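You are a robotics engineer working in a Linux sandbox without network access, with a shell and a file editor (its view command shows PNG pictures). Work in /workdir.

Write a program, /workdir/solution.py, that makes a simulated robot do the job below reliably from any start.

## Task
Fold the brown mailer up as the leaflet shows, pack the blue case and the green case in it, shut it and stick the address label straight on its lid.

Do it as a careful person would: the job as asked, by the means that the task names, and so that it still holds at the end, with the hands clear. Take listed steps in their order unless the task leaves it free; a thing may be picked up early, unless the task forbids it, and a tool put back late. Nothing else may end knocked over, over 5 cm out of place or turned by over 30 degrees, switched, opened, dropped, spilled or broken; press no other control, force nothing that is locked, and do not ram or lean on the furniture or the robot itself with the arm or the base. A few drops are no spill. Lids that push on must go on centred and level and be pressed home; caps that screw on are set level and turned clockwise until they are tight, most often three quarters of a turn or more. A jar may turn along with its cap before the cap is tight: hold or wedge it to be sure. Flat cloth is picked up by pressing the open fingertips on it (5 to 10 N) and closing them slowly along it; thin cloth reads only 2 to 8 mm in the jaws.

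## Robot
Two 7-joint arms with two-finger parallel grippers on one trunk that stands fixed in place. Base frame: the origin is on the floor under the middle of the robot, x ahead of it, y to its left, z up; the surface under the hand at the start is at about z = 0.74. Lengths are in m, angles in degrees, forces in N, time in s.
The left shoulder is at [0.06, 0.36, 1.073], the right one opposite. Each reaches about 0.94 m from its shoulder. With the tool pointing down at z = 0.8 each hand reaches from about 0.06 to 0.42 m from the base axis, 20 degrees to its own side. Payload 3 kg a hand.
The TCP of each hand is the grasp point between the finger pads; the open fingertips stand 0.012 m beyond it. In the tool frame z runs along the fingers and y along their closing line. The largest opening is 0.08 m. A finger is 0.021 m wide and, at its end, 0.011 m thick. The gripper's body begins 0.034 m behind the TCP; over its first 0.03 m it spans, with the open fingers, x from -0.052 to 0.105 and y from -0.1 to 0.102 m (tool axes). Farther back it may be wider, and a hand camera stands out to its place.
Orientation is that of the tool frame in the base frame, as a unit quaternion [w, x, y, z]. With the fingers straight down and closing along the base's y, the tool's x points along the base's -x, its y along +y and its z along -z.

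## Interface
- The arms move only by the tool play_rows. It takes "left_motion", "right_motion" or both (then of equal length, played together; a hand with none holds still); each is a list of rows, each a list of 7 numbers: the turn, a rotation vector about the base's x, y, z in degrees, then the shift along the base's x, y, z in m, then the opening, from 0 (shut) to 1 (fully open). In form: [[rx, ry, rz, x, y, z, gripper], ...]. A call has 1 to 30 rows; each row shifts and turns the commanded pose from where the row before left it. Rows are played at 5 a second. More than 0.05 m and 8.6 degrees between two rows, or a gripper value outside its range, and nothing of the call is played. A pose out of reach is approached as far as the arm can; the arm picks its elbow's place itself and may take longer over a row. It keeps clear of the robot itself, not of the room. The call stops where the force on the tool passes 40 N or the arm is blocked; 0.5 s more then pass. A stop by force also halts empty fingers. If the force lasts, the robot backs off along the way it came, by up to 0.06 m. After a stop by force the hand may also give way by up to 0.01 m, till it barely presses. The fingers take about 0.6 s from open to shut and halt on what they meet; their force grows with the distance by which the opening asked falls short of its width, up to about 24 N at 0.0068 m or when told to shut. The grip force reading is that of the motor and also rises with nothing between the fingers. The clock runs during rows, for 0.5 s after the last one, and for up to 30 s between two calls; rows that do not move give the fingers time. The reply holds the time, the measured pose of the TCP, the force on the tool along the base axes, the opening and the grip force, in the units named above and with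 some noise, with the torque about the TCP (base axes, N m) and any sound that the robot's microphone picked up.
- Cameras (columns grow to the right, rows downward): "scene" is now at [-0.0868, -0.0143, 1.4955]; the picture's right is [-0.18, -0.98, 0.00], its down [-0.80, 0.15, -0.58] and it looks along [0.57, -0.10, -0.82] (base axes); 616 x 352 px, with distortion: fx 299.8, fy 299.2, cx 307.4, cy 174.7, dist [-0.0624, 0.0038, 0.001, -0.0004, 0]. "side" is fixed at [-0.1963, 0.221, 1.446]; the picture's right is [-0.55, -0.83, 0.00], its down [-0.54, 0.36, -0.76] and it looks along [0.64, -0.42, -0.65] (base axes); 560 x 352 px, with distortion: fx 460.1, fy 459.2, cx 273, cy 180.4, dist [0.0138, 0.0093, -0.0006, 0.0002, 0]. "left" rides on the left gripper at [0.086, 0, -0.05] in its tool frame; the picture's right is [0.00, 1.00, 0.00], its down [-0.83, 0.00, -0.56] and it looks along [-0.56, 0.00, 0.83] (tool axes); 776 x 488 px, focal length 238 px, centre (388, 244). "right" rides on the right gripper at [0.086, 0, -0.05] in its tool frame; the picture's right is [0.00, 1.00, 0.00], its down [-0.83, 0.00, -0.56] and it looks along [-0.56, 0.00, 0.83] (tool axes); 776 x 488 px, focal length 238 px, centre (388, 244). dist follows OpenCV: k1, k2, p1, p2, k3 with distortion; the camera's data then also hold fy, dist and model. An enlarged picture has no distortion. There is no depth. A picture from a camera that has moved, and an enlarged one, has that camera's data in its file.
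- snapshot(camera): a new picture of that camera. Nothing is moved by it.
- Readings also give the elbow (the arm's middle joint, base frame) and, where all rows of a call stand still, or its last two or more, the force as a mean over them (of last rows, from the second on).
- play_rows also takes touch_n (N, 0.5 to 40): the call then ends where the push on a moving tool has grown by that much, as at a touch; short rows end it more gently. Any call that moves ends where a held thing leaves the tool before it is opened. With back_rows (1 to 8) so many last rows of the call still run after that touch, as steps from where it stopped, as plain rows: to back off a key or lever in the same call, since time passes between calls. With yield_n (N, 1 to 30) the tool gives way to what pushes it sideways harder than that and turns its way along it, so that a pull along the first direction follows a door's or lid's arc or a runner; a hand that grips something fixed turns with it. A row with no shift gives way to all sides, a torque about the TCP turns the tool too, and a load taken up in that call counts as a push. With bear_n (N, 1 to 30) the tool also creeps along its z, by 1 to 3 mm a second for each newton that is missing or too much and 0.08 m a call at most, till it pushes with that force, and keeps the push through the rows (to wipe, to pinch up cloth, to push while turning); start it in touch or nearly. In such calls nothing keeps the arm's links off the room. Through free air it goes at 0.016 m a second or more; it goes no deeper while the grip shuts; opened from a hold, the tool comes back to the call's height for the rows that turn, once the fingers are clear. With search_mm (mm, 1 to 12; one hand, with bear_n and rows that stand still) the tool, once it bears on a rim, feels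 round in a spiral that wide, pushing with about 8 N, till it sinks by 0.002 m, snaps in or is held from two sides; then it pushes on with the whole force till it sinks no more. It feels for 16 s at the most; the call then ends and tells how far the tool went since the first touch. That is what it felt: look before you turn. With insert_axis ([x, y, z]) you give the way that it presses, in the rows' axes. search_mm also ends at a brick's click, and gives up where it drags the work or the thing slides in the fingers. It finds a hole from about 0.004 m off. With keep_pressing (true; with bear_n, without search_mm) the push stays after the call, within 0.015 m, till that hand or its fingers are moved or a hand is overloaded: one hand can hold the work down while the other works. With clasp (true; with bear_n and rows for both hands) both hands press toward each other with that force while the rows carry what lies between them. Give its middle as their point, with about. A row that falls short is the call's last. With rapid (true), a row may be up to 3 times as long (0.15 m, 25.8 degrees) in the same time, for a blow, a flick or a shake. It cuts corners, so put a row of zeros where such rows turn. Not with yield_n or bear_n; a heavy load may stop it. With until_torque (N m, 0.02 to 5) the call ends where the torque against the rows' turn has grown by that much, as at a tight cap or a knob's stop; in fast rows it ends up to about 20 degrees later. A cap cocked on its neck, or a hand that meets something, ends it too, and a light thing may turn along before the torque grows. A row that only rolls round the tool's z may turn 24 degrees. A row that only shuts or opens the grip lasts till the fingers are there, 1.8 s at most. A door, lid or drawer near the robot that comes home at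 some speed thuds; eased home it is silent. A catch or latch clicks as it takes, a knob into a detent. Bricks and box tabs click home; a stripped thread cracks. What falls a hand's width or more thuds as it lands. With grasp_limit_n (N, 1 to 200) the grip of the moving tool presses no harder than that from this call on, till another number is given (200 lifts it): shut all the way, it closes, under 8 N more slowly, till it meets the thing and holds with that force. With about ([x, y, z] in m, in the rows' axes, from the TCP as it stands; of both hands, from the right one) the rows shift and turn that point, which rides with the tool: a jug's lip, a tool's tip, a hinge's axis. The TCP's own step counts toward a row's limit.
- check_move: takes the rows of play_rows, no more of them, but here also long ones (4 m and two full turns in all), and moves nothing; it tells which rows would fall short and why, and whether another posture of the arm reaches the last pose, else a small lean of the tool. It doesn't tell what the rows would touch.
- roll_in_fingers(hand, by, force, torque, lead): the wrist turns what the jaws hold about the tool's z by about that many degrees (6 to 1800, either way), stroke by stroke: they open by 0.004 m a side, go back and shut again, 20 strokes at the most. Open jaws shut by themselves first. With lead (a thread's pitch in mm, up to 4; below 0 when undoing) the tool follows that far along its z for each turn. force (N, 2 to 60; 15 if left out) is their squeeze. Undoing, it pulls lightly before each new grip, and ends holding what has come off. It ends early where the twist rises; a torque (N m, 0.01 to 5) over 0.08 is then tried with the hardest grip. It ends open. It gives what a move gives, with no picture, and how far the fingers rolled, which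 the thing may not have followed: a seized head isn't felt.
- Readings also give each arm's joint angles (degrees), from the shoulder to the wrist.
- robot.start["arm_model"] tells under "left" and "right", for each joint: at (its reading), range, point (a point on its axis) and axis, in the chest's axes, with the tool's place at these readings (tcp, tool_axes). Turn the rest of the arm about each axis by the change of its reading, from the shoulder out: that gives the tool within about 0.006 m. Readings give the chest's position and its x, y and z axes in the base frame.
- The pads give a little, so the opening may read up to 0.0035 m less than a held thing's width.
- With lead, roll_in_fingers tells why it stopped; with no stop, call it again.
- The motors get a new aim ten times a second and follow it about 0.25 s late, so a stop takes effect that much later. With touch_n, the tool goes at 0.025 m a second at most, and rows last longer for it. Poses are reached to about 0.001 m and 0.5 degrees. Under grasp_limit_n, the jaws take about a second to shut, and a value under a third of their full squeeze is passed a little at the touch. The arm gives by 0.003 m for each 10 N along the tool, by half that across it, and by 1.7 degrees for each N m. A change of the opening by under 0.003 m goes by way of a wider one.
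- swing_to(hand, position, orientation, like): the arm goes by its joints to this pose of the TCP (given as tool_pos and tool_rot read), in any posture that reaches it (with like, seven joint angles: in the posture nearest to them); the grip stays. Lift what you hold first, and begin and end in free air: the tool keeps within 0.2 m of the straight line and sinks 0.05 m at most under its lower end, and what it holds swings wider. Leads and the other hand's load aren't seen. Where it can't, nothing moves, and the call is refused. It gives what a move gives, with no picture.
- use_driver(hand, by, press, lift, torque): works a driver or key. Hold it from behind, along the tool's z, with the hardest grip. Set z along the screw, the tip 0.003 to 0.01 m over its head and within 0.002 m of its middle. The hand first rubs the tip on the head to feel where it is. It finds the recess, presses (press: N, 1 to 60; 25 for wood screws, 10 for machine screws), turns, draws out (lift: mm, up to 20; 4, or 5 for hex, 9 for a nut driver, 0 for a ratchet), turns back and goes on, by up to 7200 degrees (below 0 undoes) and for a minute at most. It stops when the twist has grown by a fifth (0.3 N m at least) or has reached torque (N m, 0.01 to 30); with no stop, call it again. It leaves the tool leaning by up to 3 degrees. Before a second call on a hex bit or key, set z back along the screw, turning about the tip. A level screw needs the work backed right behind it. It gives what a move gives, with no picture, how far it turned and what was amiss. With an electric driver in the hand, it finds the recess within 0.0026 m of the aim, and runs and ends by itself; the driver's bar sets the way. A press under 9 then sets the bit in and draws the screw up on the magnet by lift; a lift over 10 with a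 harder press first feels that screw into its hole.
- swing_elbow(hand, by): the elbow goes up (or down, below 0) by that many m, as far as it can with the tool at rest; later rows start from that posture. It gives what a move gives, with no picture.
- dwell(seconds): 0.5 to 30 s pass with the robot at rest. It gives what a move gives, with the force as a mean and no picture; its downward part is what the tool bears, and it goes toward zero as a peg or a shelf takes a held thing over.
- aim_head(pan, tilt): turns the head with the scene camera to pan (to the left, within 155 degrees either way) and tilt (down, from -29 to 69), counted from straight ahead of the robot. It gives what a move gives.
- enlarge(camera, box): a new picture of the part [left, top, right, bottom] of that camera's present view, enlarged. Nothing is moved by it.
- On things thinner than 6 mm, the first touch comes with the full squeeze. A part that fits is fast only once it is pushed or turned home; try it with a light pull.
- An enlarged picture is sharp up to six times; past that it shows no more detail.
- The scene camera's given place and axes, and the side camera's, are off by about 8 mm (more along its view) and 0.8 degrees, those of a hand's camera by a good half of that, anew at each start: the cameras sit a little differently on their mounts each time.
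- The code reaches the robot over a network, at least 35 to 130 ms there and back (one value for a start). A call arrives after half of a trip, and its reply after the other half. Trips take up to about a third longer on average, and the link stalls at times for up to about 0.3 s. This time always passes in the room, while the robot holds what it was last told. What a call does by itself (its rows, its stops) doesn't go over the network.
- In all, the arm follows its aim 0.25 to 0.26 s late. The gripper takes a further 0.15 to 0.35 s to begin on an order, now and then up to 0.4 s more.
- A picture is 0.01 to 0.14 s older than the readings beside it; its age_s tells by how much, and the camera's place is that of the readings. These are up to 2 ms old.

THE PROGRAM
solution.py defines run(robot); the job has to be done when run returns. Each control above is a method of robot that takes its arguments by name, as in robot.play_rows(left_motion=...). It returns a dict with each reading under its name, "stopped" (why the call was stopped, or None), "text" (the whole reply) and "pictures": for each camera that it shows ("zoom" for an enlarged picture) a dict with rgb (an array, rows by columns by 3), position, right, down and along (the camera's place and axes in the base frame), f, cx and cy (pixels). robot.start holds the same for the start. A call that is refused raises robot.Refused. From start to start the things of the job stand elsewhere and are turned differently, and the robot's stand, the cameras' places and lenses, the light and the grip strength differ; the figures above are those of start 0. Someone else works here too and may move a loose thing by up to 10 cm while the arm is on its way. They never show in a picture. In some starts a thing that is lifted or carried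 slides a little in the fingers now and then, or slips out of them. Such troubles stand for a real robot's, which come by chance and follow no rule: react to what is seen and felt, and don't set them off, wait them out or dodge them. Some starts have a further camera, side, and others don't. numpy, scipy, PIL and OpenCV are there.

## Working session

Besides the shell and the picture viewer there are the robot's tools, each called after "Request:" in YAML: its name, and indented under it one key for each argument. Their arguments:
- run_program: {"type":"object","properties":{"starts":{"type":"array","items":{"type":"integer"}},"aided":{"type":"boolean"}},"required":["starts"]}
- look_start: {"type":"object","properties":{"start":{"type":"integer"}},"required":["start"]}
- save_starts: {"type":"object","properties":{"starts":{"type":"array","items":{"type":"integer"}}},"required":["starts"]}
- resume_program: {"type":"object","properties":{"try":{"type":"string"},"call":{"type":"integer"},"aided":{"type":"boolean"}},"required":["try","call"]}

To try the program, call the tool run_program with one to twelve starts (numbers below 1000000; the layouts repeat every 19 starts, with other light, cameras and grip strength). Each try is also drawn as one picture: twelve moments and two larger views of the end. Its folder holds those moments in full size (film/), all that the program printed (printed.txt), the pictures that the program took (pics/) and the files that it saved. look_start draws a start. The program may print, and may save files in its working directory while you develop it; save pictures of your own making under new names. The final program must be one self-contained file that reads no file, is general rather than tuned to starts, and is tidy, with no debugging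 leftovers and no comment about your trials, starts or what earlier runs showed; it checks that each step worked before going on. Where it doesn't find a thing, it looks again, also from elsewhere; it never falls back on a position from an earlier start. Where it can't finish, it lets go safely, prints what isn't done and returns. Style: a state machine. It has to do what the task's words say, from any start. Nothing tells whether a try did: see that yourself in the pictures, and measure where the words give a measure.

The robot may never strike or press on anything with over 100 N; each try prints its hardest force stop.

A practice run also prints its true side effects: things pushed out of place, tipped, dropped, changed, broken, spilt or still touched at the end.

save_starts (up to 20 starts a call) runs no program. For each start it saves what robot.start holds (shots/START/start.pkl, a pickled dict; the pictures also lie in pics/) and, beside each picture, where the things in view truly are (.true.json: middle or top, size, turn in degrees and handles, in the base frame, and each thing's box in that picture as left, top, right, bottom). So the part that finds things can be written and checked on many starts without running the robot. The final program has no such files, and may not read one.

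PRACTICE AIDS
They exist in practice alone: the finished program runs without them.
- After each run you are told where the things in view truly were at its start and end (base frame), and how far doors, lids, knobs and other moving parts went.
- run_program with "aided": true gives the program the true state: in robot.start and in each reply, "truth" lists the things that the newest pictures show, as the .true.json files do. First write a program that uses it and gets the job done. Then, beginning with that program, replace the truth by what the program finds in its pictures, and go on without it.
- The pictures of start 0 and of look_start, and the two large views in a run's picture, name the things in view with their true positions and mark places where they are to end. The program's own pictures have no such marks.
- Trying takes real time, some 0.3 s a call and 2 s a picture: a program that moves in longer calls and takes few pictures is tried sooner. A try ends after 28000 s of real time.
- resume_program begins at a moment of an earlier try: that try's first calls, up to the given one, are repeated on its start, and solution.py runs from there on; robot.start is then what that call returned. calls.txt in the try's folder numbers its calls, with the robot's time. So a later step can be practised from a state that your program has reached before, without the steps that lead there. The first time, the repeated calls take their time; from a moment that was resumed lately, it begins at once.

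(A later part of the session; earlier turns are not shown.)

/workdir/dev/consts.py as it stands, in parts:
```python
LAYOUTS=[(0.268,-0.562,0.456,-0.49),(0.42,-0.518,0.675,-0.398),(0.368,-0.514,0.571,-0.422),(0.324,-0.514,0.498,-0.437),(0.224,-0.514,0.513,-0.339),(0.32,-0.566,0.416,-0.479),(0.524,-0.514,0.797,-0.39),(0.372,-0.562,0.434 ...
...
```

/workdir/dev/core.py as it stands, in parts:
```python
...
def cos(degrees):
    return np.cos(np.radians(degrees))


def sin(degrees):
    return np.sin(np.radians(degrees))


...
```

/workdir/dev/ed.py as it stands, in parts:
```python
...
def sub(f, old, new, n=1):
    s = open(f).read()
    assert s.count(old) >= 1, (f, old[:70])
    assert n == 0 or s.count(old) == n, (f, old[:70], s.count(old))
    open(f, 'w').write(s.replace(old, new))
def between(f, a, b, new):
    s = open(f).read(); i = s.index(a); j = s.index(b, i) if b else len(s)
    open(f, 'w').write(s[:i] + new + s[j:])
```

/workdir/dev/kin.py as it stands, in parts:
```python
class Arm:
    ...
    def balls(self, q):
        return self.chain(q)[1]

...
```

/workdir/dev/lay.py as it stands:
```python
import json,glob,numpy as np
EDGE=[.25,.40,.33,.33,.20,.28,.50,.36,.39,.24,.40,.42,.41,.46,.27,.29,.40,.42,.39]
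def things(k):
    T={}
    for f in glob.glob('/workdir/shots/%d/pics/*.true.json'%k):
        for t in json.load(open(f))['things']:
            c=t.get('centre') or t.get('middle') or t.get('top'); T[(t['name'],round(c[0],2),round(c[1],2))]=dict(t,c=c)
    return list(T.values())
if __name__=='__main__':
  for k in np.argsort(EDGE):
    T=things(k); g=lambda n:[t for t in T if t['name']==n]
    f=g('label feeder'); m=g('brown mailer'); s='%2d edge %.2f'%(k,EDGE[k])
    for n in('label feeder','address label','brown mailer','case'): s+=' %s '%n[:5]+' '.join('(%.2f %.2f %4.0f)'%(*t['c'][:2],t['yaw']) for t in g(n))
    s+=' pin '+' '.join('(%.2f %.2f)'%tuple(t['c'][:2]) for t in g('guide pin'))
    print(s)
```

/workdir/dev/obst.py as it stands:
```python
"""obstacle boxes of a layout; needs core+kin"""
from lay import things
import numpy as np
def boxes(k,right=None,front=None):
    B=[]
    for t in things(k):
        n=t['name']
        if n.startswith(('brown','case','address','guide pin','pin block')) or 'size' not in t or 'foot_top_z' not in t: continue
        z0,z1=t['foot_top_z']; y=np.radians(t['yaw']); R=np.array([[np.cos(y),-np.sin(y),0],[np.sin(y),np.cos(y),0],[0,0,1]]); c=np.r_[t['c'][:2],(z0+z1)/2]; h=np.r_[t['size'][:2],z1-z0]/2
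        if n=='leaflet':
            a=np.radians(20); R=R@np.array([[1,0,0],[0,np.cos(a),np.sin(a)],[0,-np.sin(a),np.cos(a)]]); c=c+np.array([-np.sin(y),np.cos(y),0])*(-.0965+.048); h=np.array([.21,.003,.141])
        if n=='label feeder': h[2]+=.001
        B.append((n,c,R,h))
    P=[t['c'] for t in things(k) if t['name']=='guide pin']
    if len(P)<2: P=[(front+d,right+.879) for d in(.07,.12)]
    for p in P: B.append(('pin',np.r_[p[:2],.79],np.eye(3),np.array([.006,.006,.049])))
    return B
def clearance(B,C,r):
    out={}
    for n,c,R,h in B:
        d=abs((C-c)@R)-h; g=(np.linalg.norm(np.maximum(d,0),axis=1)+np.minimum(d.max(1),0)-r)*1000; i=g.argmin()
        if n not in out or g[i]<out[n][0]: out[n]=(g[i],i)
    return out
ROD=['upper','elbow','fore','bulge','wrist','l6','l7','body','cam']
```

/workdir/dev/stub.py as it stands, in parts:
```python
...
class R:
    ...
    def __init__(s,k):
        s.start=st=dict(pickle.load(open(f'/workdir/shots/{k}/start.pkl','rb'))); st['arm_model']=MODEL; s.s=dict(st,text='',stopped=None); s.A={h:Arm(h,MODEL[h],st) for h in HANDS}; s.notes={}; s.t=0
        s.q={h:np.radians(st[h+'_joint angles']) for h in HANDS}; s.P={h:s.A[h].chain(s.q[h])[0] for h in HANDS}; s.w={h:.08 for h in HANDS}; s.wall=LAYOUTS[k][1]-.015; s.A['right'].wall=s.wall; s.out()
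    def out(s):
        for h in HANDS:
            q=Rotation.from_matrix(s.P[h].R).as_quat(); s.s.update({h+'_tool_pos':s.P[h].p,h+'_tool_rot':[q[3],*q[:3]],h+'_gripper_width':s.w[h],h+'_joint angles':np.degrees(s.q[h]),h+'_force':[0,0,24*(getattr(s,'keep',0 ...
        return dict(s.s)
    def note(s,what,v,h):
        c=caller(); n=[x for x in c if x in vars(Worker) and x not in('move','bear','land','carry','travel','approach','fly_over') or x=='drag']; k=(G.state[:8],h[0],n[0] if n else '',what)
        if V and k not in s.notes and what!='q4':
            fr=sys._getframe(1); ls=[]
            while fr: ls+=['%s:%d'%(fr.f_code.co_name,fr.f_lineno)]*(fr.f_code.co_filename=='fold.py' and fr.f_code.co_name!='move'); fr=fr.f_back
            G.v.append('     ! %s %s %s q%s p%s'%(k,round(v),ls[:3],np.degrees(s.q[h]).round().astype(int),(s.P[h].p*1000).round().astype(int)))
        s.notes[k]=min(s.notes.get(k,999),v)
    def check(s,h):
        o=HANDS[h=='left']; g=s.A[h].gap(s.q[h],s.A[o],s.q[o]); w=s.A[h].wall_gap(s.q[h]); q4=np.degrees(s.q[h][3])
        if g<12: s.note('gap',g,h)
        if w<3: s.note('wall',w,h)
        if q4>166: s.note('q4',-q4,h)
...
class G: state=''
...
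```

```bash
cd /workdir/dev; cat > /tmp/e.py <<'E'
from ed import *
between('obst.py',"        if n=='leaflet':","        if n=='label feeder'","        if n=='leaflet': continue\n")
sub('obst.py',"    P=[t['c']","""    if not any(b[0]=='label feeder' for b in B):
        t=[t for t in things(k) if t['name']=='address label'][0]; y=np.radians(t['yaw']); R=np.array([[np.cos(y),-np.sin(y),0],[np.sin(y),np.cos(y),0],[0,0,1]]); B.append(('label feeder',np.r_[t['c'][:2],.7775]+R[:,1]*.05,R,np.array([.06,.059,.0385])))
    a=np.radians(27); R=np.array([[np.cos(a),0,np.sin(a)],[0,1,0],[-np.sin(a),0,np.cos(a)]]); B.append(('leaflet',np.array([front+.38,right+.44,.74])+R[:,2]*.149,R,np.array([.002,.29,.149])))
    P=[t['c']""")
sub('stub.py',"from lay import things","from lay import things\nfrom obst import boxes,clearance,ROD")
sub('stub.py',"s.A['right'].wall=s.wall; s.out()","s.A['right'].wall=s.wall; s.B=boxes(k,LAYOUTS[k][1],LAYOUTS[k][0]); s.out()")
sub('stub.py',"        if g<12: s.note('gap',g,h)","""        if g<15: s.note('gap',g,h)
        for n,(v,i) in clearance(s.B,s.A[h].balls(s.q[h]),s.A[h].radii).items():
            if v<(30 if n=='pin' else 18) and not(n=='label feeder' and G.state=='LABEL' and i//7>6): s.note(n.split()[-1]+'/'+ROD[i//7],v,h)""")
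E
cat ed.py; PYTHONPATH=. python /tmp/e.py; time DYAW=-3 python stub.py "range(19)"
```

```text
import re
def sub(f, old, new, n=1):
    s = open(f).read()
    assert s.count(old) >= 1, (f, old[:70])
    assert n == 0 or s.count(old) == n, (f, old[:70], s.count(old))
    open(f, 'w').write(s.replace(old, new))
def between(f, a, b, new):
    s = open(f).read(); i = s.index(a); j = s.index(b, i) if b else len(s)
    open(f, 'w').write(s[:i] + new + s[j:])
0 t838 looks 70 ok  CLEAR l park_case leaflet/body -31; CLEAR l park_case leaflet/cam -20; CLEAR l park_case leaflet/l7 -17; CLEAR l rise leaflet/body -9; TUCK_FLA l raise_flap leaflet/body 0; BACK_WAL l hold q4 167; BACK_WAL l hold pin/cam 19; BACK_WAL r pinch_tuck leaflet/body 10; FRONT_WA l let_go pin/cam 19; FRONT_WA l rise pin/cam 26; FRONT_WA l rise q4 167; RIGHT_EA r fold_ear feeder/l6 -8; RIGHT_EA r fold_ear leaflet/body -8; RIGHT_EA r fold_ear feeder/l7 15; RIGHT_WA r roll_side feeder/body 17; LEFT_EAR l fold_ear pin/l7 3; LEFT_EAR l fold_ear leaflet/body -26; PACK l take_case leaflet/body -10; PACK l pack_case leaflet/body -27; PACK l take_case leaflet/cam -20; PACK l take_case leaflet/l7 -17; PACK l pack_case leaflet/cam -15; LEFT_WIN l fold_wing leaflet/body -5
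1 t828 looks 70 ok  CLEAR l park_case leaflet/body 15; TUCK_FLA r raise_flap leaflet/body 12; LEFT_EAR l fold_ear pin/l7 7; PACK l take_case leaflet/body 15; TUCK l hold pin/l7 6; LABEL l let_go pin/l7 11
2 t807 looks 68 ok  CLEAR l take_case pin/body 25; CLEAR l park_case leaflet/body -29; TUCK_FLA r raise_flap gap 13; TUCK_FLA r raise_flap leaflet/body 13; RIGHT_EA r fold_ear feeder/l6 -7; LEFT_EAR l fold_ear pin/l7 4; PACK l take_case leaflet/body -9; PACK l pack_case leaflet/body 2; TUCK l hold pin/l7 3; LABEL l let_go pin/l7 9; LABEL r take_label bigswing 132; LABEL r lay_label bigswing 132
3 t832 looks 72 ok  CLEAR l park_case leaflet/body -17; ARRANGE l rise leaflet/body 8; TUCK_FLA l raise_flap gap 15; TUCK_FLA l raise_flap leaflet/body 12; RIGHT_EA r fold_ear feeder/l6 -8; LEFT_EAR l fold_ear pin/l7 3; PACK l take_case leaflet/body -10; PACK l pack_case leaflet/body -10; TUCK l hold pin/l7 17; LABEL l let_go pin/l7 22; LABEL r take_label bigswing 133; LABEL r lay_label bigswing 194
4 t799 looks 66 ok  CLEAR l park_case leaflet/body -37; CLEAR l park_case leaflet/l7 -33; CLEAR l park_case leaflet/l6 -25; CLEAR l park_case leaflet/cam -17; CLEAR l rise leaflet/body -10; ARRANGE l rise leaflet/body -5; ARRANGE r drag q4 167; FRONT_FL r hold q4 167; PLACE r rise q4 167; TUCK_FLA l raise_flap leaflet/body -35; TUCK_FLA l raise_flap gap 15; BACK_WAL l rise leaflet/body 12; BACK_WAL l hold q4 167; BACK_WAL l hold pin/cam 25; BACK_WAL r pinch_tuck leaflet/body -36; BACK_WAL r pinch leaflet/body -5; BACK_WAL r draw_back_wall leaflet/body 1; BACK_WAL r crease_wall leaflet/cam 4; FRONT_WA l let_go pin/cam 25; FRONT_WA l rise q4 167; FRONT_WA l draw q4 167; RIGHT_EA r fold_ear feeder/l7 -7; RIGHT_EA r fold_ear leaflet/body -36; RIGHT_EA r fold_ear feeder/l6 -10; NUDGE r nudge_back_wall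 leaflet/cam 3; LEFT_EAR l fold_ear pin/l7 10; LEFT_EAR l fold_ear leaflet/body -37; PACK l take_case leaflet/body -10; PACK l take_case leaflet/cam -17; PACK l take_case leaflet/l7 -20; PACK l take_case leaflet/l6 -25; PACK l pack_case leaflet/l7 -20; PACK l pack_case leaflet/body -36; LEFT_WIN l fold_wing leaflet/body -37; RIGHT_WI r fold_wing leaflet/body -16; LABEL r lay_label bigswing 289
5 t763 looks 64 ok  CLEAR l park_case leaflet/body -15; CLEAR l rise leaflet/body 5; TUCK_FLA l raise_flap leaflet/body 12; RIGHT_EA r fold_ear feeder/l6 -2; RIGHT_EA r fold_ear feeder/l7 14; RIGHT_WA r roll_side feeder/body 12; LEFT_EAR l fold_ear pin/l7 3; PACK l take_case leaflet/body -10; PACK l pack_case leaflet/body -10; TUCK l hold pin/l7 20; LABEL l let_go pin/l7 24; LABEL r take_label q4 169; LABEL r take_label bigswing 147; LABEL r lay_label q4 168
6 t790 looks 66 ok  CLEAR l take_case pin/cam 25; CLEAR l park_case pin/cam 22; LEFT_EAR l fold_ear pin/l7 5; TUCK l hold pin/l7 3; LABEL l let_go pin/l7 9
7 t851 looks 72 ok  CLEAR l park_case leaflet/body -8; ARRANGE r drag leaflet/body -35; TUCK_FLA r raise_flap gap 13; TUCK_FLA r raise_flap leaflet/body 12; RIGHT_EA r fold_ear feeder/l6 -7; RIGHT_EA r fold_ear feeder/l7 14; RIGHT_WA r roll_side feeder/body 17; LEFT_EAR l fold_ear pin/l7 3; PACK l take_case leaflet/body -8; PACK l pack_case leaflet/body 4; TUCK l hold pin/l7 2; LABEL l let_go pin/l7 8; LABEL r take_label q4 167; LABEL r take_label bigswing 142; LABEL r lay_label q4 166
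8 t783 looks 66 ok  CLEAR l take_case leaflet/body 1; CLEAR l park_case leaflet/body 15; TUCK_FLA r raise_flap leaflet/body 14; LEFT_EAR l fold_ear pin/l7 4; PACK l take_case leaflet/body 15; TUCK l hold pin/l7 2; LABEL l let_go pin/l7 8; LABEL r lay_label bigswing 131
9 t841 looks 70 ok  CLEAR l park_case leaflet/body -23; CLEAR l park_case leaflet/cam -20; CLEAR l park_case leaflet/l7 -17; CLEAR l rise leaflet/body -9; ARRANGE r drag q4 169; TUCK_FLA l raise_flap leaflet/body 0; BACK_WAL l hold pin/cam 20; BACK_WAL r pinch_tuck leaflet/body 10; BACK_WAL r draw_back_wall q4 170; FRONT_WA l let_go pin/cam 20; FRONT_WA l rise pin/cam 26; RIGHT_EA r fold_ear feeder/l6 -10; RIGHT_EA r fold_ear feeder/l7 -6; RIGHT_EA r fold_ear leaflet/body -8; LEFT_EAR l fold_ear pin/l7 2; LEFT_EAR l fold_ear leaflet/body -26; PACK l take_case leaflet/body -10; PACK l pack_case leaflet/body -27; PACK l take_case leaflet/cam -20; PACK l take_case leaflet/l7 -17; PACK l pack_case leaflet/cam -15; LEFT_WIN l fold_wing leaflet/body -5; LABEL r lay_label bigswing 281
10 t790 looks 66 ok  CLEAR l take_case leaflet/cam 14; CLEAR l park_case leaflet/body 15; TUCK_FLA r raise_flap leaflet/body 14; FRONT_WA l draw pin/cam 25; FRONT_WA l hold pin/cam 20; LEFT_EAR l let_go pin/cam 20; LEFT_EAR l rise pin/cam 27; LEFT_EAR l fold_ear pin/l7 5; PACK l take_case leaflet/body 15; TUCK l hold pin/l7 3; LABEL l let_go pin/l7 9
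11 t801 looks 68 ok  CLEAR l park_case leaflet/body 15; CLEAR l park_case pin/cam 26; TUCK_FLA r raise_flap leaflet/body 12; RIGHT_EA r fold_ear feeder/l6 1; RIGHT_EA r fold_ear feeder/l7 15; LEFT_EAR l fold_ear pin/l7 5; PACK l take_case leaflet/body 15; TUCK l hold pin/l7 4; LABEL l let_go pin/l7 10
12 t811 looks 68 ok  CLEAR l park_case leaflet/body 15; TUCK_FLA r raise_flap leaflet/body 12; RIGHT_EA r fold_ear feeder/l6 18; LEFT_EAR l fold_ear pin/l7 5; PACK l take_case leaflet/body 15; TUCK l hold pin/l7 3; LABEL l let_go pin/l7 9
13 t819 looks 70 ok  CLEAR l take_case leaflet/body 15; CLEAR l park_case pin/cam 12; RIGHT_EA r fold_ear feeder/l6 11; LEFT_EAR l fold_ear pin/l7 4; TUCK l hold pin/l7 2; LABEL l let_go pin/l7 8
14 t817 looks 68 ok  SURVEY r rise wall -3; SURVEY r rest wall -3; CLEAR l park_case leaflet/body -36; CLEAR l park_case leaflet/cam -21; CLEAR l rise leaflet/body -10; TUCK_FLA l raise_flap leaflet/body 1; BACK_WAL l hold q4 166; BACK_WAL l hold pin/cam 20; BACK_WAL r pinch_tuck leaflet/body 10; FRONT_WA l let_go pin/cam 19; FRONT_WA l rise pin/cam 26; FRONT_WA l rise q4 166; RIGHT_EA r fold_ear feeder/l6 -3; RIGHT_EA r fold_ear leaflet/body -1; LEFT_EAR l fold_ear pin/l7 4; LEFT_EAR l fold_ear leaflet/body -19; PACK l take_case leaflet/body -10; PACK l pack_case leaflet/body -26; PACK l take_case leaflet/cam -21; LEFT_WIN l fold_wing leaflet/body 2; LABEL r lay_label bigswing 139
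15 t857 looks 72 ok  CLEAR l park_case leaflet/body -36; CLEAR l rise leaflet/body -4; ARRANGE l drag gap 13; TUCK_FLA l raise_flap leaflet/body 12; BACK_WAL r draw_back_wall q4 169; RIGHT_EA r rise q4 166; RIGHT_EA r fold_ear feeder/l6 4; LEFT_EAR l fold_ear pin/l7 3; PACK l take_case leaflet/body -10; PACK l pack_case leaflet/body -10; TUCK l hold pin/l7 20; LABEL l let_go pin/l7 24; LABEL r lay_label bigswing 141
16 t803 looks 66 ok  CLEAR l park_case leaflet/body 15; CLEAR l take_case pin/body 5; CLEAR l park_case pin/body 7; TUCK_FLA r raise_flap leaflet/body 12; TUCK_FLA r raise_flap gap 15; FRONT_WA l draw pin/cam 16; FRONT_WA l hold pin/cam 14; RIGHT_EA r fold_ear feeder/l6 -8; RIGHT_EA r fold_ear feeder/l7 17; LEFT_EAR l let_go pin/cam 14; LEFT_EAR l rise pin/cam 21; LEFT_EAR l fold_ear pin/l7 5; PACK l take_case leaflet/body 15; TUCK l hold pin/l7 3; LABEL l let_go pin/l7 9
17 t801 looks 68 ok  CLEAR l take_case leaflet/cam 12; CLEAR l park_case leaflet/body 15; TUCK_FLA r raise_flap leaflet/body 11; RIGHT_EA r fold_ear feeder/l6 -7; RIGHT_EA r fold_ear feeder/l7 14; LEFT_EAR l fold_ear pin/l7 7; PACK l take_case leaflet/body 15; TUCK l hold pin/l7 6; LABEL l let_go pin/l7 12
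18 t783 looks 66 ok  CLEAR l park_case leaflet/body 15; TUCK_FLA r raise_flap leaflet/body 13; LEFT_EAR l fold_ear pin/l7 7; PACK l take_case leaflet/body 15; TUCK l hold pin/l7 5; LABEL l let_go pin/l7 11; LABEL r take_label bigswing 135; LABEL r lay_label bigswing 203
real	9m1.633s
user	15m15.620s
sys	0m0.637s
```

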